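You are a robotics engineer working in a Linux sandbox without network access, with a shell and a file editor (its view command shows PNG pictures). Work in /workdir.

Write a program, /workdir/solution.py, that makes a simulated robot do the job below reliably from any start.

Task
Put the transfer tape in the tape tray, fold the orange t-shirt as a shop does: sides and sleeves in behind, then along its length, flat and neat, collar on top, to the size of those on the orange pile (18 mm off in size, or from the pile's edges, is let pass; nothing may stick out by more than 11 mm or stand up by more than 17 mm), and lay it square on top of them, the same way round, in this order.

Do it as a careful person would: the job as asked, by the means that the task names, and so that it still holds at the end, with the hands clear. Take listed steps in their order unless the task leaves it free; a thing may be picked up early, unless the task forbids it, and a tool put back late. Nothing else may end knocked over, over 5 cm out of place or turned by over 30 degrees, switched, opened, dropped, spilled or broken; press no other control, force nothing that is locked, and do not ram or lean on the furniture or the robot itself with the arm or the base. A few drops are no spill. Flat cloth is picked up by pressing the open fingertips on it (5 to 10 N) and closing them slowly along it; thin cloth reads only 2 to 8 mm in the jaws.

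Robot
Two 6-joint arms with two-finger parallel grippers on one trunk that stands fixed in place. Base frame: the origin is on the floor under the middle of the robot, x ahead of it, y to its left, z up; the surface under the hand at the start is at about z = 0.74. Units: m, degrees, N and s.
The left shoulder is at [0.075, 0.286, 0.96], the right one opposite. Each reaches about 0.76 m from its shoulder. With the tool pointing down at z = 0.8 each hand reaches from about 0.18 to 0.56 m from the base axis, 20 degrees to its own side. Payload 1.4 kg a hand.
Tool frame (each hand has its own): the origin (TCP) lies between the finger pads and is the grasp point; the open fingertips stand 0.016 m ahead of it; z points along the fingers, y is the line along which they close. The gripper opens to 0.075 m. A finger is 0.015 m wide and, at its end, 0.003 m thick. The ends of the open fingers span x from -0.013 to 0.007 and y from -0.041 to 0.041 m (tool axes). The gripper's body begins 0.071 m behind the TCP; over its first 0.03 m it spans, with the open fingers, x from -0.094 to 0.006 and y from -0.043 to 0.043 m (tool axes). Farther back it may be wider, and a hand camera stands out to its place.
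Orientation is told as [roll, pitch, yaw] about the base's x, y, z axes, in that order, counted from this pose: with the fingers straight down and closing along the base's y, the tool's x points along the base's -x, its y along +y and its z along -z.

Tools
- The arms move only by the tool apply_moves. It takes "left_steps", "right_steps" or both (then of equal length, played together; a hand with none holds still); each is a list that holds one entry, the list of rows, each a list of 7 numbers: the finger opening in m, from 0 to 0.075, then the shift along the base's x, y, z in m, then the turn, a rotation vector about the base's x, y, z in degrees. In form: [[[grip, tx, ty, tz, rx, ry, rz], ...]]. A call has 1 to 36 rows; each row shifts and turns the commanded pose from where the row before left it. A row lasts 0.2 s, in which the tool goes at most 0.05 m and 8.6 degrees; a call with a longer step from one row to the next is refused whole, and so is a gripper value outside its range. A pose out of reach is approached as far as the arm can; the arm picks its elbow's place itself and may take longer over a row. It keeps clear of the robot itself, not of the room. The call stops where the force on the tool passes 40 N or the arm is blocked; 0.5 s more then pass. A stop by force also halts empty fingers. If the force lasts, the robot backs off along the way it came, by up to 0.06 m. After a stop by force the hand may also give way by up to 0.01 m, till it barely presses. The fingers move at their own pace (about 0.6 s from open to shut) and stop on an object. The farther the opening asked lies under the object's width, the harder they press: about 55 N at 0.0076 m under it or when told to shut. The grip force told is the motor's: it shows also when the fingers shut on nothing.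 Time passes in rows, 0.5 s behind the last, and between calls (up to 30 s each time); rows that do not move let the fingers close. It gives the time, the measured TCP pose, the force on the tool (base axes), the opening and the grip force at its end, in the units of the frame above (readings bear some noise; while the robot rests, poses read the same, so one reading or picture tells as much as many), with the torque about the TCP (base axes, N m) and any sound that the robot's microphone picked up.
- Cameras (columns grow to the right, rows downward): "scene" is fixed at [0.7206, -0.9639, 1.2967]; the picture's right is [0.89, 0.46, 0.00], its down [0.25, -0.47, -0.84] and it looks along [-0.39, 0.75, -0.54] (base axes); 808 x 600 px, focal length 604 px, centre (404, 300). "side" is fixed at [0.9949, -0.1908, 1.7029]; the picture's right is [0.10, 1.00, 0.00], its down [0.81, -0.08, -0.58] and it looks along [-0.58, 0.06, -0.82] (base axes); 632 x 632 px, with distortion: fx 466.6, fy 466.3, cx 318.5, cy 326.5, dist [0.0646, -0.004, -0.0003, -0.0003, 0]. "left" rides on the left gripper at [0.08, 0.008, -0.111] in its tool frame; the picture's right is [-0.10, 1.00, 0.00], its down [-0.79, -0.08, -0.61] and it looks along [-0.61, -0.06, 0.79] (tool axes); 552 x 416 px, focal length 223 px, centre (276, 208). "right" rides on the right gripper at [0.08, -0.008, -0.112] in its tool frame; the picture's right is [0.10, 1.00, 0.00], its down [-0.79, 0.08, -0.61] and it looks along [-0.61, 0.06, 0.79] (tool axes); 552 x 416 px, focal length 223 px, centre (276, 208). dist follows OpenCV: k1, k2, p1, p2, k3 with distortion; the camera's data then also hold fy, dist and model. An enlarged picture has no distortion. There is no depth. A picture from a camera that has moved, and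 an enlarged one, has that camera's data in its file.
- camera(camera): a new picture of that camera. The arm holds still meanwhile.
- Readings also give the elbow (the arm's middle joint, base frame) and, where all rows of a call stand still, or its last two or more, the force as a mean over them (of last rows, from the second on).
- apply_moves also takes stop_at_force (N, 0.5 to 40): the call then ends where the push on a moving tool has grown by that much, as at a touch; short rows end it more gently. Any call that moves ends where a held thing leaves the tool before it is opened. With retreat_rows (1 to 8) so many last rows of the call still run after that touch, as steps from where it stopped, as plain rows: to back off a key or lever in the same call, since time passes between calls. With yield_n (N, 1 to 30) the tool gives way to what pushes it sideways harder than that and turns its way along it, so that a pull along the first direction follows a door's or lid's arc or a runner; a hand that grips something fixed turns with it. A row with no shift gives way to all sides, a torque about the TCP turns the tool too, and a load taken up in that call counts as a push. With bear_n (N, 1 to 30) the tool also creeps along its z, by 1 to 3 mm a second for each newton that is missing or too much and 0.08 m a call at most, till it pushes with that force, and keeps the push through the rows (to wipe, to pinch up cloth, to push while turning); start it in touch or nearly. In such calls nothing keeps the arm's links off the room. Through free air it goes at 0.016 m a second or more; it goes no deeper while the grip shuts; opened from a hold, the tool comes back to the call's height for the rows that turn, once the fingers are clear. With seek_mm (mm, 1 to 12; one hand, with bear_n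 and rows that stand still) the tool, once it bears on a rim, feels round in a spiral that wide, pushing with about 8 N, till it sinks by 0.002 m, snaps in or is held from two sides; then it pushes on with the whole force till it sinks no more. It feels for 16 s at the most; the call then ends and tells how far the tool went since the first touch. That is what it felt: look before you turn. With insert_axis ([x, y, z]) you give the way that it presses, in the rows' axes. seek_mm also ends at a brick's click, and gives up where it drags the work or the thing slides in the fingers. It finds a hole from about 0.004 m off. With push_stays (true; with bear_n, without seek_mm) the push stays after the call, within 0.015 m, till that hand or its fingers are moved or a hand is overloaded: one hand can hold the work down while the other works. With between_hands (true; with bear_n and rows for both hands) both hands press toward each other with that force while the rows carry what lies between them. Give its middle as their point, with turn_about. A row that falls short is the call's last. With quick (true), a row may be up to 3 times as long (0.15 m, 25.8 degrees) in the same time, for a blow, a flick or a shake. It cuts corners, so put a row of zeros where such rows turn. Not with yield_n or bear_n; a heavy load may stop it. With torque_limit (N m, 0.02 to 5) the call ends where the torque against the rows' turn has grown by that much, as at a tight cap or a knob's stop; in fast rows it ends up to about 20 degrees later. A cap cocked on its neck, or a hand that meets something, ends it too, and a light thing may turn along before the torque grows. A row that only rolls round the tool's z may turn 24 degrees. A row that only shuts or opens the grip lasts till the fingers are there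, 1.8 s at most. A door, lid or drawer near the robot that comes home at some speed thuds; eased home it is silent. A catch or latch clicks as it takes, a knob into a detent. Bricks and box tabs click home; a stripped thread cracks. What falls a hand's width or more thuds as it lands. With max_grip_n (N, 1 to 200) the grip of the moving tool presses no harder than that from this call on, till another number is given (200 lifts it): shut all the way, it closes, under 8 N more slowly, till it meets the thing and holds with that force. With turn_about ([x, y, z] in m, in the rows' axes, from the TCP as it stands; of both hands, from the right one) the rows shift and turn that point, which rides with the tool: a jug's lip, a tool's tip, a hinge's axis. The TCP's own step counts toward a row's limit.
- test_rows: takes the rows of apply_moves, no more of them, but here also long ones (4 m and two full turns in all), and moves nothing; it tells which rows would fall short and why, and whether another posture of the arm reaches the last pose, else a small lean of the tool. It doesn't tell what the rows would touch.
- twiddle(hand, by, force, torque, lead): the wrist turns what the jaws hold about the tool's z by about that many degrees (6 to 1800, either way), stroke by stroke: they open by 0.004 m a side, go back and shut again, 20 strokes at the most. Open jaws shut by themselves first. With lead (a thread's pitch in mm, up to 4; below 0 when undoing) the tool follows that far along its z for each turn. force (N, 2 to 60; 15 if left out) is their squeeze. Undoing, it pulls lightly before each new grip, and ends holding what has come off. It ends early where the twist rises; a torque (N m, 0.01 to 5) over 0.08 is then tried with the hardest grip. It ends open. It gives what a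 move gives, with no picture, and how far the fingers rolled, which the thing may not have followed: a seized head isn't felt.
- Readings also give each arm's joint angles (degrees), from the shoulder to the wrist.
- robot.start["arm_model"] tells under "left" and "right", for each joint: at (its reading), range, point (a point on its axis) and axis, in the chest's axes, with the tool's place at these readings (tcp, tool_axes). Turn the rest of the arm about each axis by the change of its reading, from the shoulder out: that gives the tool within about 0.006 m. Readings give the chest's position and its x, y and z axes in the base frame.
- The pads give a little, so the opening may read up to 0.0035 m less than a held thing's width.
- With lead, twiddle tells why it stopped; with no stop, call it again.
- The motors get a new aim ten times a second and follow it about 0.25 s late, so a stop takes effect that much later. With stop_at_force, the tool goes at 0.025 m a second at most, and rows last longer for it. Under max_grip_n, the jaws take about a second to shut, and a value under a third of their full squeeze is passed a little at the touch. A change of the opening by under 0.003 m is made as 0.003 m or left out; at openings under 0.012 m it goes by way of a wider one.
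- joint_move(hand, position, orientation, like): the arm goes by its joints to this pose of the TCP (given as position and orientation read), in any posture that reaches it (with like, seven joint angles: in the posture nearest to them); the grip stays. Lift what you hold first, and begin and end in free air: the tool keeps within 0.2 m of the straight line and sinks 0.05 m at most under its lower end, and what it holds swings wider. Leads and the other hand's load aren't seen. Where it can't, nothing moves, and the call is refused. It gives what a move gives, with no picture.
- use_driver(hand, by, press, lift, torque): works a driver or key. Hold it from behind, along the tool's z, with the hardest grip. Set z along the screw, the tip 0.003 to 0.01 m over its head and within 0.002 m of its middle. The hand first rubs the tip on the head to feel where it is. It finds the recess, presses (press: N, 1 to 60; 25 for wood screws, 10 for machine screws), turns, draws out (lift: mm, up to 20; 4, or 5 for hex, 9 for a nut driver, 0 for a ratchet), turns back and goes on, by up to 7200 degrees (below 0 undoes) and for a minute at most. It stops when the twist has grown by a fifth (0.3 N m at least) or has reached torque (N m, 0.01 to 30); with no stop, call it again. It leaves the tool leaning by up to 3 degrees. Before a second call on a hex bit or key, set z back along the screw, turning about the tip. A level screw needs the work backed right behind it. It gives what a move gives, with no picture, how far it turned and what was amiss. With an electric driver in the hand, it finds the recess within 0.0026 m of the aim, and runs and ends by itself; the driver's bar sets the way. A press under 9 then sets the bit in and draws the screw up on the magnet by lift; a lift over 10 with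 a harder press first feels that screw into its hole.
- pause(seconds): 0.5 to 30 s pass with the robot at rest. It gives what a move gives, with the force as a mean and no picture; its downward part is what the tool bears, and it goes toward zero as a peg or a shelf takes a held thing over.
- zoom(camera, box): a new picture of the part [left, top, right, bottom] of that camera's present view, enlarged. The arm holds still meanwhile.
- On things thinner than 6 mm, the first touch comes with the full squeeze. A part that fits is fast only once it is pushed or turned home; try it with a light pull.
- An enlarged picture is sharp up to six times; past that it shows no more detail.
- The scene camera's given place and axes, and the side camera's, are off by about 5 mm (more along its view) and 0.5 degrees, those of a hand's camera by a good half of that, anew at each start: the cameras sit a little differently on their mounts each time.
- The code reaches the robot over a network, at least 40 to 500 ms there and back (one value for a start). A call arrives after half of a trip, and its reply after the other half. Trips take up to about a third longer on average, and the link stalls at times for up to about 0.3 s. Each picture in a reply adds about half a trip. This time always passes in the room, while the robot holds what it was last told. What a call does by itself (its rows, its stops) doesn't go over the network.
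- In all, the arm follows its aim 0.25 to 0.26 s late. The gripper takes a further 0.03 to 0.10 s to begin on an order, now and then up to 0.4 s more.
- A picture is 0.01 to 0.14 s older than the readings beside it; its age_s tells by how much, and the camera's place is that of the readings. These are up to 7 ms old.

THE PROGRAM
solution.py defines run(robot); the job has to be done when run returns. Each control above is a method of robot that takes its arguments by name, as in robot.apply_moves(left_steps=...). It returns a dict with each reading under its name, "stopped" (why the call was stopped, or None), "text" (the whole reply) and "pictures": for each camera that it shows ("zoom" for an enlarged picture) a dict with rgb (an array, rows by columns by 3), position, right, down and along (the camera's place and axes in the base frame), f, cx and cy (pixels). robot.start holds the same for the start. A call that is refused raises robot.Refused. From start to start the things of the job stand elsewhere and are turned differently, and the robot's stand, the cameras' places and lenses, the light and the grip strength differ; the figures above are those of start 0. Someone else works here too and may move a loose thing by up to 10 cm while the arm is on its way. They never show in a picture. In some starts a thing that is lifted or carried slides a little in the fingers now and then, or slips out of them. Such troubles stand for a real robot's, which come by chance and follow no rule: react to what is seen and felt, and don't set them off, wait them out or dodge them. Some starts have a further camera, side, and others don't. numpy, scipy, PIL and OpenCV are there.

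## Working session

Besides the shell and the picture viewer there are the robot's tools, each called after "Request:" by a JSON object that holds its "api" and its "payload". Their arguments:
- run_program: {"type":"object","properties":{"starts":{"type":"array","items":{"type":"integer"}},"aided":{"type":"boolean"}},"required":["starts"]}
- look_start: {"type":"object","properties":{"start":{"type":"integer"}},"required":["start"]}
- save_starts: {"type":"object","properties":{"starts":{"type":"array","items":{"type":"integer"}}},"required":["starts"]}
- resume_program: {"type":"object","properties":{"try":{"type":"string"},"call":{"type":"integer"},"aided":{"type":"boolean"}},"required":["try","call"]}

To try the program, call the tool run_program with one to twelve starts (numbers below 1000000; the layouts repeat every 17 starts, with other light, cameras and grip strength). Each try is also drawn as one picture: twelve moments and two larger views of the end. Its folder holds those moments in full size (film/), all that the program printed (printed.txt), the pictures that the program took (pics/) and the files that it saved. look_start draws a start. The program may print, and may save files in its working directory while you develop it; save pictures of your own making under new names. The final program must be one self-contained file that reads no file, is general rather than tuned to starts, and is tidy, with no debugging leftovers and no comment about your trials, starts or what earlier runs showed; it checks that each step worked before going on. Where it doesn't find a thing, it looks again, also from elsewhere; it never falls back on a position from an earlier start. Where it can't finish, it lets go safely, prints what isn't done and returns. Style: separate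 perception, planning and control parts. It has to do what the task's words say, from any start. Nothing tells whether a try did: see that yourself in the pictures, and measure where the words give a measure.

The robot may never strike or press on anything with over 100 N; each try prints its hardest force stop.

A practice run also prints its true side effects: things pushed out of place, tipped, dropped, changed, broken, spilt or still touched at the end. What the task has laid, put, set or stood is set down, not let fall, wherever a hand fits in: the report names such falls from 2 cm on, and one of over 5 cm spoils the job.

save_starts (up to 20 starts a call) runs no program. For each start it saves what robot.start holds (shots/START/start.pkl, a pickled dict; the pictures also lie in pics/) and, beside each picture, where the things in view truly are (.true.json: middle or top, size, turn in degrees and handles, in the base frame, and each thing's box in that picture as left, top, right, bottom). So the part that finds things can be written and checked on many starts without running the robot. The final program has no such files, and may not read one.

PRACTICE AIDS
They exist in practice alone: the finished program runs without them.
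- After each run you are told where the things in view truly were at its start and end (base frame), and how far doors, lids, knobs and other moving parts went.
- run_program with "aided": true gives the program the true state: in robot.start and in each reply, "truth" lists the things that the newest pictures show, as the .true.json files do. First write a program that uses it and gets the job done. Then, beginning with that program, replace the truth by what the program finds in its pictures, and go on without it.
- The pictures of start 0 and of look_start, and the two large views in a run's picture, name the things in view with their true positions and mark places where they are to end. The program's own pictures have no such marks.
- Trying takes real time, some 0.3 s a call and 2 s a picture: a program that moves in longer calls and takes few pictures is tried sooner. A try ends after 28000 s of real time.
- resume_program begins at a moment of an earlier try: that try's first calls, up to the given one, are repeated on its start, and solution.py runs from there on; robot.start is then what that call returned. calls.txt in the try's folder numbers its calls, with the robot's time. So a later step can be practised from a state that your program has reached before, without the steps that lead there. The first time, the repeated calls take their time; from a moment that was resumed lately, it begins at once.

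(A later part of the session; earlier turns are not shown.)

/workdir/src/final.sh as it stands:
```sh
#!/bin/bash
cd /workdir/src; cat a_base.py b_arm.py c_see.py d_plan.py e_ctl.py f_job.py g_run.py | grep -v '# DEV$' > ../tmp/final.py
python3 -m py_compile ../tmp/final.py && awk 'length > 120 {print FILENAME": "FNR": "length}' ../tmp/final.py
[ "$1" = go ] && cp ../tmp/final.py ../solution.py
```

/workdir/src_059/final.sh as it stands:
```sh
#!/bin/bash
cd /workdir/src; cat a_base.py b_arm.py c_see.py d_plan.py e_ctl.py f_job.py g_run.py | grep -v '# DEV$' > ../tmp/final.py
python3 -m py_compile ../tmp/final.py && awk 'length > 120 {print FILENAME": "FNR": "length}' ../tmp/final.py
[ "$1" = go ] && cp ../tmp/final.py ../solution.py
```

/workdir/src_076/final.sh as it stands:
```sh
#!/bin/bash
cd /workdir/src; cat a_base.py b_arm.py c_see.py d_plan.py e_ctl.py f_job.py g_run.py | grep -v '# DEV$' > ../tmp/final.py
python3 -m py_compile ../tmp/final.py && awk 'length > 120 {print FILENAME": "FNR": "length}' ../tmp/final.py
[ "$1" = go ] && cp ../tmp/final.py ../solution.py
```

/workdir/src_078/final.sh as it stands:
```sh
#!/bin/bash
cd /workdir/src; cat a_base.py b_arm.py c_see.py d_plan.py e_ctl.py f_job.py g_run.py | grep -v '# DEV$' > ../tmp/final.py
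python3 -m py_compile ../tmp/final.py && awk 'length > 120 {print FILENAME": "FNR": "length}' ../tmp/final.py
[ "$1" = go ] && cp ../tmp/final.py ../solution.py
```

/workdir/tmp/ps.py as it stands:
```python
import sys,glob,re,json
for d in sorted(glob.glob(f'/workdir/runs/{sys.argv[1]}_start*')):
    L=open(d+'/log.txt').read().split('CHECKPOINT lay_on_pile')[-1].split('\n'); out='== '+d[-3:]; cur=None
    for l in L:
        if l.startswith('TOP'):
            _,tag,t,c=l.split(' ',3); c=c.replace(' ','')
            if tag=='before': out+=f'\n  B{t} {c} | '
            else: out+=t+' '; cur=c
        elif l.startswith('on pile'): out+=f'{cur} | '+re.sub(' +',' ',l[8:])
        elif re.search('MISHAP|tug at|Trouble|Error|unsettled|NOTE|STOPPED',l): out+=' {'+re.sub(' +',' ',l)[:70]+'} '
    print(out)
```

Request:
{"api": "run_program", "payload": {"starts": [451,452,453,454,455,456,457,458,459,460,463,465], "aided": true}}

```text
start 451: the program ran to its end; ended at 530 s after 389 calls; force stops 0; side effects: none; picture: runs/079_start451/film.png
truly, at the start (base frame, m): transfer tape middle [0.56, -0.242, 0.75], turned 8.0 degrees; tape tray top [0.5, 0.5, 0.744], turned -90.0 degrees; orange t-shirt middle [0.417, 0.114, 0.742], its own corners (two of the hem, then the upper outer ends) [[0.688, -0.051, 0.742], [0.665, 0.313, 0.743], [0.273, 0.38, 0.743], [0.308, -0.167, 0.743]], the middle of its top edge [0.193, 0.1, 0.742], 100% lying open; folded orange t-shirt middle [0.347, -0.329, 0.771], turned -95.0 degrees; folded orange t-shirt middle [0.344, -0.342, 0.75], turned -98.0 degrees; tape tray middle [0.5, 0.5, 0.754], turned -90.0 degrees
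truly, at the end (base frame, m): transfer tape middle [0.495, 0.498, 0.754], turned 101.0 degrees; tape tray top [0.5, 0.5, 0.744], turned -90.0 degrees; orange t-shirt middle [0.321, -0.328, 0.793], its own corners (two of the hem, then the upper outer ends) [[0.457, -0.32, 0.79], [0.44, -0.371, 0.791], [0.301, -0.344, 0.786], [0.288, -0.345, 0.793]], the middle of its top edge [0.437, -0.325, 0.79], 28% lying open; folded orange t-shirt middle [0.347, -0.329, 0.771], turned -95.0 degrees; folded orange t-shirt middle [0.344, -0.342, 0.75], turned -98.0 degrees; tape tray middle [0.5, 0.5, 0.754], turned -90.0 degrees
truly, parts that move: blue mailer tuck flap turns from 90 (shut) to 0 (open) degrees: -0 at the start, -0 to -0 on the way, -0 at the end

start 452: the program ran to its end; ended at 519 s after 330 calls; force stops 0; side effects: none; picture: runs/079_start452/film.png
truly, at the start (base frame, m): transfer tape middle [0.537, -0.424, 0.75], turned -27.0 degrees; tape tray top [0.5, 0.4, 0.744], turned -90.0 degrees; orange t-shirt middle [0.416, 0.002, 0.742], its own corners (two of the hem, then the upper outer ends) [[0.653, -0.209, 0.742], [0.695, 0.153, 0.743], [0.322, 0.289, 0.743], [0.259, -0.256, 0.743]], the middle of its top edge [0.194, 0.028, 0.742], 100% lying open; folded orange t-shirt middle [0.291, -0.441, 0.771], turned -93.0 degrees; folded orange t-shirt middle [0.289, -0.453, 0.75], turned -96.0 degrees; tape tray middle [0.5, 0.4, 0.754], turned -90.0 degrees
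truly, at the end (base frame, m): transfer tape middle [0.497, 0.399, 0.754], turned 82.0 degrees; tape tray top [0.5, 0.4, 0.744], turned -90.0 degrees; orange t-shirt middle [0.281, -0.439, 0.791], its own corners (two of the hem, then the upper outer ends) [[0.419, -0.422, 0.784], [0.408, -0.495, 0.792], [0.294, -0.385, 0.792], [0.29, -0.486, 0.795]], the middle of its top edge [0.388, -0.454, 0.787], 29% lying open; folded orange t-shirt middle [0.291, -0.441, 0.771], turned -94.0 degrees; folded orange t-shirt middle [0.288, -0.453, 0.75], turned -96.0 degrees; tape tray middle [0.5, 0.4, 0.754], turned -90.0 degrees
truly, parts that move: blue mailer tuck flap turns from 90 (shut) to 0 (open) degrees: -0 at the start, -0 to -0 on the way, -0 at the end

start 453: the program ran to its end; ended at 601 s after 348 calls; force stops 0; side effects: none; picture: runs/079_start453/film.png
truly, at the start (base frame, m): transfer tape middle [0.533, -0.294, 0.75], turned 25.0 degrees; tape tray top [0.5, 0.5, 0.744], turned -90.0 degrees; orange t-shirt middle [0.422, 0.114, 0.742], its own corners (two of the hem, then the upper outer ends) [[0.7, -0.04, 0.742], [0.661, 0.323, 0.743], [0.267, 0.373, 0.743], [0.325, -0.172, 0.743]], the middle of its top edge [0.199, 0.09, 0.742], 100% lying open; folded orange t-shirt middle [0.288, -0.376, 0.771], turned -90.0 degrees; folded orange t-shirt middle [0.285, -0.384, 0.75], turned -92.0 degrees; tape tray middle [0.5, 0.5, 0.754], turned -90.0 degrees
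truly, at the end (base frame, m): transfer tape middle [0.494, 0.498, 0.754], turned 126.0 degrees; tape tray top [0.5, 0.5, 0.744], turned -90.0 degrees; orange t-shirt middle [0.277, -0.376, 0.792], its own corners (two of the hem, then the upper outer ends) [[0.411, -0.351, 0.787], [0.417, -0.408, 0.795], [0.259, -0.333, 0.795], [0.278, -0.426, 0.795]], the middle of its top edge [0.384, -0.381, 0.787], 28% lying open; folded orange t-shirt middle [0.287, -0.376, 0.771], turned -90.0 degrees; folded orange t-shirt middle [0.285, -0.384, 0.75], turned -92.0 degrees; tape tray middle [0.5, 0.5, 0.754], turned -90.0 degrees
A try failed: the cloth cannot be pinched up.

start 454: the program ran to its end; ended at 470 s after 337 calls; force stops 0; side effects: none; picture: runs/079_start454/film.png
truly, at the start (base frame, m): transfer tape middle [0.655, -0.387, 0.75], turned 60.0 degrees; tape tray top [0.55, 0.35, 0.744], turned -90.0 degrees; orange t-shirt middle [0.466, -0.048, 0.742], its own corners (two of the hem, then the upper outer ends) [[0.723, -0.234, 0.742], [0.728, 0.13, 0.743], [0.344, 0.228, 0.743], [0.335, -0.32, 0.743]], the middle of its top edge [0.242, -0.044, 0.742], 100% lying open; folded orange t-shirt middle [0.41, -0.479, 0.771], turned -91.0 degrees; folded orange t-shirt middle [0.408, -0.489, 0.75], turned -93.0 degrees; tape tray middle [0.55, 0.35, 0.754], turned -90.0 degrees
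truly, at the end (base frame, m): transfer tape middle [0.548, 0.349, 0.754], turned 156.0 degrees; tape tray top [0.55, 0.35, 0.744], turned -90.0 degrees; orange t-shirt middle [0.388, -0.473, 0.792], its own corners (two of the hem, then the upper outer ends) [[0.521, -0.447, 0.799], [0.518, -0.513, 0.791], [0.384, -0.448, 0.794], [0.345, -0.477, 0.795]], the middle of its top edge [0.495, -0.471, 0.789], 29% lying open; folded orange t-shirt middle [0.41, -0.479, 0.771], turned -91.0 degrees; folded orange t-shirt middle [0.408, -0.489, 0.75], turned -93.0 degrees; tape tray middle [0.55, 0.35, 0.754], turned -90.0 degrees
truly, parts that move: blue mailer tuck flap turns from 90 (shut) to 0 (open) degrees: -0 at the start, -0 to -0 on the way, -0 at the end

start 455: the program ran to its end; ended at 604 s after 403 calls; force stops 0; side effects: none; picture: runs/079_start455/film.png
truly, at the start (base frame, m): transfer tape middle [0.59, -0.311, 0.75], turned -2.0 degrees; tape tray top [0.55, 0.35, 0.744], turned -90.0 degrees; orange t-shirt middle [0.43, -0.042, 0.742], its own corners (two of the hem, then the upper outer ends) [[0.7, -0.209, 0.742], [0.679, 0.155, 0.743], [0.288, 0.225, 0.743], [0.319, -0.323, 0.743]], the middle of its top edge [0.206, -0.054, 0.742], 100% lying open; folded orange t-shirt middle [0.406, -0.517, 0.771], turned -87.0 degrees; folded orange t-shirt middle [0.405, -0.524, 0.75], turned -90.0 degrees; tape tray middle [0.55, 0.35, 0.754], turned -90.0 degrees
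truly, at the end (base frame, m): transfer tape middle [0.547, 0.347, 0.754], turned 85.0 degrees; tape tray top [0.55, 0.35, 0.744], turned -90.0 degrees; orange t-shirt middle [0.383, -0.519, 0.792], its own corners (two of the hem, then the upper outer ends) [[0.509, -0.485, 0.8], [0.517, -0.542, 0.794], [0.376, -0.475, 0.793], [0.396, -0.562, 0.795]], the middle of its top edge [0.492, -0.501, 0.792], 28% lying open; folded orange t-shirt middle [0.406, -0.517, 0.771], turned -87.0 degrees; folded orange t-shirt middle [0.405, -0.524, 0.75], turned -90.0 degrees; tape tray middle [0.55, 0.35, 0.754], turned -90.0 degrees

start 456: the program ran to its end; ended at 485 s after 352 calls; force stops 0; side effects: none; picture: runs/079_start456/film.png
truly, at the start (base frame, m): transfer tape middle [0.665, -0.256, 0.75], turned 87.0 degrees; tape tray top [0.5, 0.5, 0.744], turned -90.0 degrees; orange t-shirt middle [0.412, 0.091, 0.742], its own corners (two of the hem, then the upper outer ends) [[0.681, -0.076, 0.742], [0.661, 0.288, 0.743], [0.27, 0.358, 0.743], [0.301, -0.19, 0.743]], the middle of its top edge [0.188, 0.079, 0.742], 100% lying open; folded orange t-shirt middle [0.313, -0.324, 0.771], turned -67.0 degrees; folded orange t-shirt middle [0.315, -0.329, 0.75], turned -70.0 degrees; tape tray middle [0.5, 0.5, 0.754], turned -90.0 degrees
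truly, at the end (base frame, m): transfer tape middle [0.492, 0.498, 0.754], turned 180.0 degrees; tape tray top [0.5, 0.5, 0.744], turned -90.0 degrees; orange t-shirt middle [0.306, -0.325, 0.791], its own corners (two of the hem, then the upper outer ends) [[0.413, -0.252, 0.796], [0.438, -0.318, 0.794], [0.3, -0.28, 0.79], [0.348, -0.364, 0.795]], the middle of its top edge [0.409, -0.288, 0.787], 28% lying open; folded orange t-shirt middle [0.313, -0.324, 0.771], turned -67.0 degrees; folded orange t-shirt middle [0.315, -0.329, 0.75], turned -70.0 degrees; tape tray middle [0.5, 0.5, 0.754], turned -90.0 degrees
truly, parts that move: blue mailer tuck flap turns from 90 (shut) to 0 (open) degrees: -0 at the start, -0 to -0 on the way, -0 at the end
A try failed: the cloth cannot be pinched up.

start 457: the program ran to its end; ended at 468 s after 352 calls; force stops 0; side effects: none; picture: runs/079_start457/film.png
truly, at the start (base frame, m): transfer tape middle [0.636, -0.384, 0.75], turned 175.0 degrees; tape tray top [0.55, 0.35, 0.744], turned -90.0 degrees; orange t-shirt middle [0.456, -0.03, 0.742], its own corners (two of the hem, then the upper outer ends) [[0.703, -0.228, 0.742], [0.727, 0.136, 0.743], [0.347, 0.253, 0.742], [0.312, -0.295, 0.743]], the middle of its top edge [0.232, -0.015, 0.742], 100% lying open; folded orange t-shirt middle [0.402, -0.482, 0.771], turned -102.0 degrees; folded orange t-shirt middle [0.399, -0.494, 0.75], turned -104.0 degrees; tape tray middle [0.55, 0.35, 0.754], turned -90.0 degrees
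truly, at the end (base frame, m): transfer tape middle [0.546, 0.349, 0.754], turned -87.0 degrees; tape tray top [0.55, 0.35, 0.744], turned -90.0 degrees; orange t-shirt middle [0.384, -0.473, 0.792], its own corners (two of the hem, then the upper outer ends) [[0.521, -0.474, 0.795], [0.506, -0.549, 0.798], [0.377, -0.455, 0.786], [0.341, -0.463, 0.792]], the middle of its top edge [0.49, -0.5, 0.787], 29% lying open; folded orange t-shirt middle [0.402, -0.482, 0.771], turned -102.0 degrees; folded orange t-shirt middle [0.399, -0.494, 0.75], turned -104.0 degrees; tape tray middle [0.55, 0.35, 0.754], turned -90.0 degrees
truly, parts that move: blue mailer tuck flap turns from 90 (shut) to 0 (open) degrees: -0 at the start, -0 to -0 on the way, -0 at the end

start 458: the program ran to its end; ended at 565 s after 327 calls; force stops 0; side effects: none; picture: runs/079_start458/film.png
truly, at the start (base frame, m): transfer tape middle [0.552, -0.37, 0.75], turned -41.0 degrees; tape tray top [0.5, 0.35, 0.744], turned -90.0 degrees; orange t-shirt middle [0.429, -0.032, 0.742], its own corners (two of the hem, then the upper outer ends) [[0.687, -0.217, 0.742], [0.69, 0.148, 0.743], [0.305, 0.244, 0.743], [0.3, -0.305, 0.743]], the middle of its top edge [0.205, -0.03, 0.742], 100% lying open; folded orange t-shirt middle [0.287, -0.458, 0.771], turned -101.0 degrees; folded orange t-shirt middle [0.283, -0.471, 0.75], turned -104.0 degrees; tape tray middle [0.5, 0.35, 0.754], turned -90.0 degrees
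truly, at the end (base frame, m): transfer tape middle [0.496, 0.35, 0.754], turned 49.0 degrees; tape tray top [0.5, 0.35, 0.744], turned -90.0 degrees; orange t-shirt middle [0.276, -0.451, 0.792], its own corners (two of the hem, then the upper outer ends) [[0.418, -0.455, 0.794], [0.405, -0.516, 0.79], [0.281, -0.434, 0.787], [0.228, -0.442, 0.791]], the middle of its top edge [0.381, -0.476, 0.788], 29% lying open; folded orange t-shirt middle [0.287, -0.458, 0.771], turned -101.0 degrees; folded orange t-shirt middle [0.283, -0.471, 0.75], turned -104.0 degrees; tape tray middle [0.5, 0.35, 0.754], turned -90.0 degrees

start 459: the program ran to its end; ended at 552 s after 332 calls; force stops 0; side effects: none; picture: runs/079_start459/film.png
truly, at the start (base frame, m): transfer tape middle [0.602, -0.542, 0.75], turned -166.0 degrees; tape tray top [0.5, 0.3, 0.744], turned -90.0 degrees; orange t-shirt middle [0.42, -0.09, 0.742], its own corners (two of the hem, then the upper outer ends) [[0.691, -0.255, 0.742], [0.667, 0.109, 0.743], [0.276, 0.176, 0.743], [0.311, -0.372, 0.743]], the middle of its top edge [0.196, -0.104, 0.742], 100% lying open; folded orange t-shirt middle [0.277, -0.566, 0.771], turned -91.0 degrees; folded orange t-shirt middle [0.275, -0.576, 0.75], turned -94.0 degrees; tape tray middle [0.5, 0.3, 0.754], turned -90.0 degrees
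truly, at the end (base frame, m): transfer tape middle [0.495, 0.301, 0.754], turned -65.0 degrees; tape tray top [0.5, 0.3, 0.744], turned -90.0 degrees; orange t-shirt middle [0.253, -0.56, 0.792], its own corners (two of the hem, then the upper outer ends) [[0.384, -0.533, 0.799], [0.384, -0.584, 0.796], [0.239, -0.532, 0.796], [0.263, -0.611, 0.795]], the middle of its top edge [0.362, -0.561, 0.789], 27% lying open; tape tray middle [0.5, 0.3, 0.754], turned -90.0 degrees; folded orange t-shirt middle [0.277, -0.567, 0.771], turned -91.0 degrees; folded orange t-shirt middle [0.275, -0.576, 0.75], turned -94.0 degrees

start 460: the program ran to its end; ended at 503 s after 338 calls; force stops 0; side effects: none; picture: runs/079_start460/film.png
truly, at the start (base frame, m): transfer tape middle [0.598, -0.54, 0.75], turned -159.0 degrees; tape tray top [0.5, 0.35, 0.744], turned -90.0 degrees; orange t-shirt middle [0.428, -0.033, 0.742], its own corners (two of the hem, then the upper outer ends) [[0.699, -0.198, 0.742], [0.675, 0.166, 0.743], [0.283, 0.233, 0.743], [0.32, -0.315, 0.742]], the middle of its top edge [0.204, -0.047, 0.742], 100% lying open; folded orange t-shirt middle [0.317, -0.503, 0.771], turned -100.0 degrees; folded orange t-shirt middle [0.314, -0.517, 0.75], turned -103.0 degrees; tape tray middle [0.5, 0.35, 0.754], turned -90.0 degrees
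truly, at the end (base frame, m): transfer tape middle [0.498, 0.344, 0.754], turned -51.0 degrees; tape tray top [0.5, 0.35, 0.744], turned -90.0 degrees; orange t-shirt middle [0.309, -0.499, 0.792], its own corners (two of the hem, then the upper outer ends) [[0.441, -0.507, 0.794], [0.426, -0.576, 0.792], [0.312, -0.471, 0.79], [0.258, -0.462, 0.796]], the middle of its top edge [0.417, -0.534, 0.788], 29% lying open; folded orange t-shirt middle [0.317, -0.503, 0.771], turned -100.0 degrees; folded orange t-shirt middle [0.314, -0.517, 0.75], turned -103.0 degrees; tape tray middle [0.5, 0.35, 0.754], turned -90.0 degrees
truly, parts that move: blue mailer tuck flap turns from 90 (shut) to 0 (open) degrees: -0 at the start, -0 to -0 on the way, -0 at the end

start 463: the program ran to its end; ended at 497 s after 334 calls; force stops 0; side effects: none; picture: runs/079_start463/film.png
truly, at the start (base frame, m): transfer tape middle [0.505, -0.285, 0.75], turned -176.0 degrees; tape tray top [0.55, 0.35, 0.744], turned -90.0 degrees; orange t-shirt middle [0.415, -0.042, 0.742], its own corners (two of the hem, then the upper outer ends) [[0.678, -0.219, 0.742], [0.671, 0.145, 0.743], [0.283, 0.229, 0.743], [0.294, -0.319, 0.743]], the middle of its top edge [0.191, -0.047, 0.742], 100% lying open; folded orange t-shirt middle [0.359, -0.536, 0.771], turned -88.0 degrees; folded orange t-shirt middle [0.357, -0.544, 0.75], turned -91.0 degrees; tape tray middle [0.55, 0.35, 0.754], turned -90.0 degrees
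truly, at the end (base frame, m): transfer tape middle [0.544, 0.352, 0.754], turned -85.0 degrees; tape tray top [0.55, 0.35, 0.744], turned -90.0 degrees; orange t-shirt middle [0.338, -0.531, 0.792], its own corners (two of the hem, then the upper outer ends) [[0.469, -0.501, 0.799], [0.465, -0.554, 0.792], [0.337, -0.485, 0.79], [0.344, -0.576, 0.795]], the middle of its top edge [0.449, -0.521, 0.791], 28% lying open; folded orange t-shirt middle [0.359, -0.536, 0.771], turned -88.0 degrees; folded orange t-shirt middle [0.357, -0.544, 0.75], turned -91.0 degrees; tape tray middle [0.55, 0.35, 0.754], turned -90.0 degrees

start 465: the program ran to its end; ended at 480 s after 353 calls; force stops 0; side effects: none; picture: runs/079_start465/film.png
truly, at the start (base frame, m): transfer tape middle [0.664, -0.461, 0.75], turned -137.0 degrees; tape tray top [0.55, 0.3, 0.744], turned -90.0 degrees; orange t-shirt middle [0.412, -0.116, 0.742], its own corners (two of the hem, then the upper outer ends) [[0.684, -0.28, 0.742], [0.658, 0.084, 0.743], [0.266, 0.149, 0.742], [0.305, -0.398, 0.743]], the middle of its top edge [0.188, -0.131, 0.742], 100% lying open; folded orange t-shirt middle [0.391, -0.541, 0.771], turned -69.0 degrees; folded orange t-shirt middle [0.394, -0.545, 0.75], turned -72.0 degrees; tape tray middle [0.55, 0.3, 0.754], turned -90.0 degrees
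truly, at the end (base frame, m): transfer tape middle [0.544, 0.298, 0.754], turned -43.0 degrees; tape tray top [0.55, 0.3, 0.744], turned -90.0 degrees; orange t-shirt middle [0.365, -0.544, 0.792], its own corners (two of the hem, then the upper outer ends) [[0.479, -0.462, 0.799], [0.499, -0.514, 0.796], [0.34, -0.516, 0.795], [0.391, -0.584, 0.8]], the middle of its top edge [0.463, -0.506, 0.787], 28% lying open; folded orange t-shirt middle [0.391, -0.541, 0.771], turned -69.0 degrees; folded orange t-shirt middle [0.394, -0.545, 0.75], turned -72.0 degrees; tape tray middle [0.55, 0.3, 0.754], turned -90.0 degrees
A try failed: the cloth cannot be pinched up.
```

```bash
cd /workdir; python3 tmp/ps.py 079
```

```text
== 451
  B36 [[-123,-107],[95,-107],[103,90],[-129,92]] | 33 [[-128,-106],[95,-107],[102,90],[-130,92]] | [-18.5 -4.7 -1.1 20.5] { tug at 2 [0.0949 0.0737] by [[0, 0], [7, -1], [10, 7], [0, 0]]} 
  B34 [[-119,-104],[101,-101],[104,97],[-126,94]] | 34 [[-120,-104],[101,-101],[104,98],[-128,94]] | [-10.4 0.1 -0. 10.5]
== 452
  B38 [[-124,-97],[122,-105],[128,104],[-102,102]] | 33 [[-123,-98],[122,-106],[128,104],[-105,101]] | [ 4.1 3.6 -1.6 7. ]
== 453
  B34 [[-109,-100],[131,-90],[121,104],[-113,94]] | 29 [[-108,-103],[132,-90],[122,104],[-113,94]] | [-1.7 1. 1.8 5. ]
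== 454
  B37 [[-121,-106],[115,-90],[112,109],[-124,98]] | 33 [[-122,-106],[115,-90],[112,109],[-125,98]] | [-4.2 2.7 2.8 9.5]
== 455
  B37 [[-123,-104],[106,-92],[101,100],[-132,94]] | 31 [[-124,-105],[106,-92],[101,100],[-134,94]] | [-11. 1.7 1.6 13.9] { tug at 1 [ 0.1099 -0.075 ] by [[0, 0], [4, -5], [6, 1], [0, 0]]} 
  B32 [[-115,-110],[113,-93],[102,100],[-132,90]] | 30 [[-116,-110],[114,-93],[102,100],[-132,90]] | [-5. -0. 3.3 11.1]
== 456
  B32 [[-108,-101],[121,-97],[123,105],[-112,100]] | 27 [[-115,-101],[121,-97],[123,105],[-113,99]] | [-8. 3.3 -1. 9.9]
== 457
  B38 [[-121,-104],[121,-96],[115,112],[-117,102]] | 33 [[-121,-104],[120,-95],[115,113],[-120,102]] | [ 0.6 2.7 -0. 2.8]
== 458
  B40 [[-110,-107],[129,-95],[127,102],[-109,100]] | 34 [[-111,-107],[129,-95],[127,102],[-114,99]] | [-2.2 0.7 -0.5 3.2]
== 459
  B39 [[-123,-98],[115,-86],[106,111],[-124,100]] | 34 [[-125,-98],[114,-86],[107,111],[-128,100]] | [-5.7 6.1 1.6 9.5]
== 460
  B42 [[-112,-112],[122,-109],[126,98],[-96,102]] | 34 [[-113,-111],[121,-109],[127,99],[-104,100]] | [ 4.6 -2.9 -2.8 9.9]
== 463
  B34 [[-120,-103],[111,-92],[113,106],[-122,103]] | 28 [[-121,-104],[110,-92],[113,106],[-124,103]] | [-4.4 4.6 1.1 6.9]
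== 465
  B33 [[-121,-99],[119,-81],[110,115],[-133,97]] | 30 [[-124,-99],[119,-81],[110,116],[-133,98]] | [-3.9 7.2 2.7 12.7]
```

```bash
cd /workdir/src; rm -rf ../src_079; cp -r ../src ../src_079; ./final.sh go; python3 ../tmp/unused.py; wc ../solution.py; grep -n -i "dev\b\|log(\|truth\|open(\|TAP\b\|start [0-9]" ../solution.py; python3 -m pyflakes ../solution.py 2>/dev/null; sed -n '148,460p' ../solution.py
```

```text
undefined set()
 1685 10142 87000 ../solution.py
# ---------------------------------------------------------------- the arms' build

FINGERTIP = np.array([-0.002, 0, 0.016])
WRIST = np.array([-0.044, 0, -0.166]) - FINGERTIP
CAMERA = np.array([0.08, 0, -0.112]) - FINGERTIP
UPPER_ARM, FOREARM, WRIST_LINK, SHOULDER_OFFSET = 0.2636, 0.2525, 0.074, 0.02
HAND_BALLS = np.array([[-0.02, 0, -0.035], [-0.075, 0.028, -0.088], [-0.075, -0.028, -0.088],
                       [-0.015, 0.028, -0.088], [-0.015, -0.028, -0.088], [-0.044, 0, -0.13],
                       [0.08, 0, -0.115], [0.035, 0, -0.13]]) - FINGERTIP
BALL_RADII = np.array([0.025, 0.025, 0.025, 0.025, 0.025, 0.033, 0.023, 0.012,
                       0.036, 0.04, 0.04, 0.035, 0.035, 0.04])
# An arm's errors: joint zeros and sag (degrees), camera shift (mm), camera turn (degrees), base shift (mm).
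USUAL_ERRORS = np.array([0, -2.7, 1.8, 0, 0, 0, 0, 1.2, -2, 5.5, 2, 5, 0, -2, 1.5, 0, 0, 0, 0, 0, -6.])
ERROR_SPREAD = np.array([0.5, 1.5, 1.5, 5, 2, 3, 1, 1, 1, 2, 2, 3, 3, 3, 3, 0.4, 0.4, 0.4, 25, 3, 5])


class Arm:
    """One arm's geometry, and the errors between its readings and its true poses."""

    def __init__(self, base):
        self.base = base
        self.errors = USUAL_ERRORS

    def joints(self, tips, axes):
        """Points and axes of the six joints, for a stack of poses."""
        fingers = axes[..., 2]
        wrist = tips + axes @ WRIST
        out = unit((wrist - self.base) * FLAT)
        hinge = np.cross(UP, out)
        swivel = unit(np.cross(hinge, fingers))
        knuckle = wrist - WRIST_LINK * np.cross(swivel, hinge)
        shoulder = self.base + SHOULDER_OFFSET * out
        span = np.clip(length(knuckle - shoulder), 0.03, UPPER_ARM + FOREARM - 1e-3)[:, None]
        line = unit(knuckle - shoulder)
        foot = (UPPER_ARM ** 2 - FOREARM ** 2 + span ** 2) / (2 * span)
        elbow = shoulder + foot * line + np.sqrt(UPPER_ARM ** 2 - foot ** 2) * np.cross(line, hinge)
        return (np.stack([self.base + 0 * out, shoulder, elbow, knuckle, wrist, wrist], 1),
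                np.stack([UP + 0 * out, hinge, hinge, hinge, swivel, fingers], 1))

    def posture(self, tips, axes):
        """How far poses go beyond the arm's range (about degrees), and balls that enclose it."""
        points, pivots = self.joints(tips, axes)
        _, shoulder, elbow, knuckle, wrist, _ = points.transpose(1, 0, 2)
        hinge, swivel, fingers = pivots[:, 1], pivots[:, 4], pivots[:, 5]

        def angle(first, second, about):
            return np.degrees(np.arctan2(dot(np.cross(first, second), about), dot(first, second)))

        span = length(knuckle - shoulder - self.errors[18:] / 1000)
        beyond = np.c_[500 * (span - 0.492), 500 * (0.12 - span),
                       np.abs(angle(knuckle - elbow, wrist - knuckle, hinge) - 13.9 - self.errors[3]) - 82,
                       np.abs(np.degrees(np.arcsin(dot(fingers, hinge)))) - 75,
                       np.abs(angle(swivel, axes[..., 0], fingers)) - 110]
        hand = tips[:, None] + np.einsum('kij,bj->kbi', axes, HAND_BALLS)
        links = np.stack([wrist, wrist - 0.068 * swivel, knuckle, 0.7 * knuckle + 0.3 * elbow,
                          0.35 * knuckle + 0.65 * elbow, elbow], 1)
        return beyond, np.concatenate([hand, links], 1)

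    def chain(self, reading):
        """The joints' points and axes at a read pose, and how the hand's weight loads them."""
        tip, axes = reading
        points, pivots = (part[0] for part in self.joints(tip[None], axes[None]))
        return points, pivots, dot(pivots, np.cross(tip - 0.116 * axes[:, 2] - points, -UP)) / 0.3

    def true_pose(self, reading):
        rotation, shift = displacement(self.chain(reading), self.errors)
        return rotation @ reading[0] + shift, rotation @ reading[1]

    def reading_for(self, pose):
        reading = pose
        for _ in range(4):
            rotation, shift = displacement(self.chain(reading), self.errors)
            reading = (pose[0] - shift) @ rotation, rotation.T @ pose[1]
        return reading


def displacement(chain, errors):
    """The rotation and shift that lead from the hand as it is read to the true one."""
    points, pivots, loads = chain
    rotation, shift = np.eye(3), errors[18:] / 1000
    for point, step in zip(points, turn(pivots * (errors[:6] + loads * errors[6:12])[:, None])):
        rotation, shift = rotation @ step, shift + rotation @ (point - step @ point)
    return rotation, shift


# ---------------------------------------------------------------- perception

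CELL = 0.004
MAP_CORNER = np.array([0.08, -0.84])
MAP_SHAPE = (172, 400)
MAP_POINTS = MAP_CORNER + CELL * np.indices(MAP_SHAPE).transpose(1, 2, 0)
FINGER_END = np.array([0.0075, 0.0015, 0.016])
FINGER_HULL = np.array([[0.007, -0.003, 0.021], [0.007, 0.006, 0.021], [0.007, 0.023, -0.04], [0.007, 0.023, -0.071],
                        [0.007, -0.003, -0.071], [-0.016, -0.003, 0.016], [-0.05, -0.003, -0.06]])
BODY_HULL = np.array(list(product((-0.094, 0.008), (-0.05, 0.05), (-0.06, -0.11))))

Outline = namedtuple('Outline', 'points normals')
Line = namedtuple('Line', 'point normal')
Cloth = namedtuple('Cloth', 'frame shape marks')
Roll = namedtuple('Roll', 'centre axis on_edge')


def sample(image, pixels, outside=0.):
    pixels = pixels.astype(np.float32) - 0.5
    return cv2.remap(image, pixels[..., 0], pixels[..., 1], cv2.INTER_LINEAR,
                     borderMode=cv2.BORDER_CONSTANT, borderValue=outside)


def blobs(mask, least):
    contours = cv2.findContours(mask.astype(np.uint8), cv2.RETR_EXTERNAL, cv2.CHAIN_APPROX_NONE)[0]
    return [contour[:, 0] for contour in contours if cv2.contourArea(contour) >= least]


def opened(mask, size):
    return cv2.morphologyEx(mask.astype(np.uint8), cv2.MORPH_OPEN, np.ones((size, size))) > 0


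class View:
    """One picture of a hand camera, sorted by colour, with the pose that the hand read."""

    def __init__(self, picture, arm, reading, gap):
        self.arm, self.reading, self.gap = arm, reading, gap
        self.chain = arm.chain(reading)
        self.focal, self.centre = picture['f'], np.array([picture['cx'], picture['cy']])
        self.given_place = np.array(picture['position'], float)
        self.given_axes = Rotation.from_matrix(
            np.c_[picture['right'], picture['down'], picture['along']]).as_matrix()
        smooth = cv2.GaussianBlur(picture['rgb'].astype(np.float32), (0, 0), 0.7)
        red, self.green, blue = (np.ascontiguousarray(smooth[..., i]) for i in range(3))
        white, free = np.percentile(red, 90), ~self.gripper(red.shape)
        # Where a bright picture clips the red, the hue of green and blue stands in for it.
        self.red = np.maximum(red, (red > 240) * (3.3 * self.green - 2.7 * blue))
        self.redness = np.where(free, (self.red - self.green) / (self.red + self.green + 8), np.nan)
        yellowness = (self.green - blue) / (self.green + blue + 8)
        self.orange = opened((self.redness > 0.22) & (self.red > 0.28 * white), 3)
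        self.pale = (np.abs(self.redness) < 0.13) & (np.abs(yellowness) < 0.2) & (self.green > 0.42 * white)
        self.dark = free & (smooth.max(-1) < 0.36 * white)
        self.azure = (blue - red) / (blue + red + 20) > 0.13
        self.edge, self.edge_normals = self.cloth_edge()

    def hand_pixels(self, points, errors):
        """Where points that are given in the tool frame show."""
        return self.pixels(self.reading[0] + (points - FINGERTIP) @ self.reading[1].T, self.mounted(errors))

    def gripper(self, size):
        """The part of the picture that the hand itself covers."""
        mask, finger = np.zeros(size, np.uint8), FINGER_HULL + [0, self.gap / 2, 0]
        for part in (finger, finger * [1, -1, 1], BODY_HULL):
            cv2.fillPoly(mask, [cv2.convexHull(self.hand_pixels(part, self.arm.errors).astype(np.int32))], 1)
        return mask > 0

    def mounted(self, errors):
        """The camera's place and axes on the hand as it was read."""
        return self.given_place + self.given_axes @ errors[12:15] / 1000, self.given_axes @ turn(errors[15:18])

    def camera(self, errors=None):
        errors = self.arm.errors if errors is None else errors
        place, axes = self.mounted(errors)
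        rotation, shift = displacement(self.chain, errors)
        return rotation @ place + shift, rotation @ axes

    def ground(self, pixels, z, errors=None):
        """Where the pixels' rays come down to the height z."""
        place, axes = self.camera(errors)
        rays = np.c_[(pixels - self.centre) / self.focal, np.ones(len(pixels))] @ axes.T
        return place + rays * ((z - place[2]) / np.minimum(rays[:, 2], -0.05))[:, None]

    def pixels(self, points, camera=None):
        place, axes = camera or self.camera()
        seen = (points - place) @ axes
        return np.where(seen[..., 2:] > 0.02,
                        self.centre + self.focal * seen[..., :2] / np.maximum(seen[..., 2:], 0.02), -99.)

    def shows(self, image, points):
        """What a mask or channel of the picture holds at a grid of points."""
        return sample(image.astype(np.float32), self.pixels(points))

    def cloth_edge(self):
        """Subpixel points where orange cloth borders on something pale, with outward normals."""
        pixels = np.vstack(blobs(self.orange, 200) + [np.full((1, 2), -9)])[::2, None] + 0.5
        soft = cv2.GaussianBlur(self.orange.astype(np.float32), (0, 0), 2)
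        slopes = [sample(cv2.Sobel(soft, cv2.CV_32F, *order), pixels) for order in ((1, 0), (0, 1))]
        normals = -unit(np.dstack(slopes))
        probes = pixels + np.linspace(-3, 4, 15)[:, None] * normals
        redness, green = sample(self.redness, probes, np.nan), sample(self.green, probes)
        step = redness[:, 0] - redness[:, -1]
        good = (step > 0.15) & (green[:, -1] > 0.78 * green[:, 0]) & np.isfinite(redness).all(1)
        share = np.clip((redness[good] - redness[good, -1:]) / step[good, None], 0, 1).mean(1)
        return pixels[good, 0] + (7.5 * share - 3)[:, None] * normals[good, 0], normals[good, 0]

    def outline(self, z, errors=None):
        """The cloth's edge at the height z, and the distance that one pixel across it spans."""
        points = self.ground(self.edge, z, errors)
        tangents = self.ground(self.edge + self.edge_normals[:, ::-1] * [1, -1], z, errors) - points
        outward = self.ground(self.edge + self.edge_normals, z, errors) - points
        normals = unit(np.cross(tangents, UP))
        spans = dot(normals, outward)
        return Outline(points, normals * np.sign(spans)[:, None]), np.abs(spans)


def finger_end_pixels(view, errors):
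    return view.hand_pixels((FINGER_END + [0, view.gap / 2, 0]) * [[1, -1, 1], [1, 1, 1]], errors)


def find_finger_ends(views):
    """Where one hand's fingertips show: they alone are dark in all of its pictures."""
    brightest = np.max([view.red for view in views], 0)
    steps = np.arange(-18, 18, 0.25)
    ends = []
    for expected in finger_end_pixels(views[0], USUAL_ERRORS):
        window = sample(brightest, expected + np.dstack(np.meshgrid(steps, steps)))
        labels = cv2.connectedComponents(opened(window < np.percentile(window, [3, 80]).mean(), 5).astype(np.uint8))[1]
        rows, columns = np.nonzero(labels == labels[-1, window[-1].argmin()])
        ends.append(expected + [steps[columns[rows < rows.min() + 8]].mean(), steps[rows.min()]])
    return np.array(ends)


def calibrate(views, shirt):
    """Fits both arms' errors and the flat shirt's place to the pictures; gives the place and misfit."""
    size = len(ERROR_SPREAD)
    arms = {hand: views[hand][0].arm for hand in HANDS}
    ends = {hand: find_finger_ends(views[hand]) for hand in HANDS}
    homes = {hand: arm.base + [0.29, 0, -0.12] for hand, arm in arms.items()}
    home_chains = {hand: arm.chain((homes[hand], tool(0))) for hand, arm in arms.items()}

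    def unpack(x):
        errors = {hand: USUAL_ERRORS + x[i * size:(i + 1) * size] * ERROR_SPREAD for i, hand in enumerate(HANDS)}
        return errors, Frame(shirt.at(*x[-3:-1] / 100), shirt.heading + x[-1])

    def matches(x, reach):
        errors, frame = unpack(x)
        for hand in HANDS:
            for view in views[hand]:
                outline, spans = view.outline(CLOTH, errors[hand])
                local = frame.local(outline.points)
                distances, normals = nearest_side(local, SHIRT)
                good = (np.abs(distances) < reach) & (dot(normals @ frame.axes, outline.normals) > 0.85)
                good &= spans < 0.006
                if good.sum() > 10:
                    yield (hand, view, view.edge[good], normals[good],
                           dot(local, normals)[good] - distances[good], spans[good])

    def misfits(x, pairs):
        errors, frame = unpack(x)
        return [(dot(frame.local(view.ground(edge, CLOTH, errors[hand])), normals) - offsets) / spans
                for hand, view, edge, normals, offsets, spans in pairs]

    def costs(x, pairs, scale):
        errors, edges = unpack(x)[0], np.concatenate(misfits(x, pairs))
        parts = [np.sign(edges) * scale * np.sqrt(np.log1p((edges / scale) ** 2)) / 4, x[:-3]]
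        for hand in HANDS:
            rotation, shift = displacement(home_chains[hand], errors[hand])
            parts.append((rotation @ homes[hand] + shift - homes[hand]) / 0.002)
            parts.append((finger_end_pixels(views[hand][0], errors[hand]) - ends[hand]).ravel() / 0.7)
        return np.concatenate(parts)

    x = np.zeros(2 * size + 3)
    for reach in (0.08, 0.05, 0.03, 0.018, 0.01, 0.007, 0.007):
        pairs = list(matches(x, reach))
        if any(sum(pair[0] == hand for pair in pairs) < 4 for hand in HANDS):
            raise Trouble('too little of the flat shirt is in view')
        x = least_squares(costs, x, args=(pairs, 250 * reach), method='lm', x_scale=1., ftol=1e-3, max_nfev=400).x
    errors, frame = unpack(x)
    for hand in HANDS:
        arms[hand].errors = errors[hand]
    return frame, [np.sqrt(np.mean(misfit ** 2)) for misfit in misfits(x, pairs)]


def map_at(z):
    return np.dstack([MAP_POINTS, np.full(MAP_SHAPE, z)])


def cloth_map(views, z, pile=None):
    """The table's map with 1 where cloth shows, -1 where the table does and 0 where neither."""
    votes = 0
    for view in views:
        near = length(MAP_POINTS - view.camera()[0][:2]) < 1.8 * (view.camera()[0][2] - z)
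        votes = votes + near * (view.shows(view.orange, map_at(z)) - view.shows(view.pale, map_at(z)))
    if pile:
        votes[outside(map_at(z), pile) < 0.015] = 0
    return np.clip(votes, -1, 1).astype(np.float32)


def match_shape(votes, shape, headings):
    """Where a polygon fits the cloth's map best: its frame, and the share of it that agrees."""
    middle = (shape.min(0) + shape.max(0)) / 2
    half = int(length(shape - middle).max() / CELL) + 8
    padded = np.pad(votes, half)
    best = (-np.inf, None)
    for heading in headings:
        corners = Frame([0, 0], heading).world(shape - middle)[:, 1::-1] / CELL + half
        inside = cv2.fillPoly(np.zeros((2 * half + 1,) * 2, np.float32), [np.round(8 * corners).astype(np.int32)],
                              1, shift=3)
        stencil = 2 * inside - cv2.dilate(inside, np.ones((13, 13)))
        scores = cv2.matchTemplate(padded, stencil, cv2.TM_CCORR) / np.abs(stencil).sum()
        if scores.max() > best[0]:
            centre = Frame(MAP_POINTS[np.unravel_index(scores.argmax(), scores.shape)], heading)
            best = (scores.max(), Frame(centre.at(*-middle), heading))
    return best[::-1]


def outline_of(views, z, pile=None):
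    """The cloth's edge from all views, without the coarsely seen parts and the pile's edge."""
    points, normals = [], []
    for view in views:
        outline, spans = view.outline(z)
        good = spans < 0.0035
        if pile:
            good &= (outside(view.ground(view.edge, (TABLE + pile.top) / 2), pile) > 0.025) | (
                dot(unit(outline.points - pile.frame.origin), outline.normals) < 0)
        points.append(outline.points[good])
        normals.append(outline.normals[good])
    return Outline(np.vstack(points), np.vstack(normals))
```

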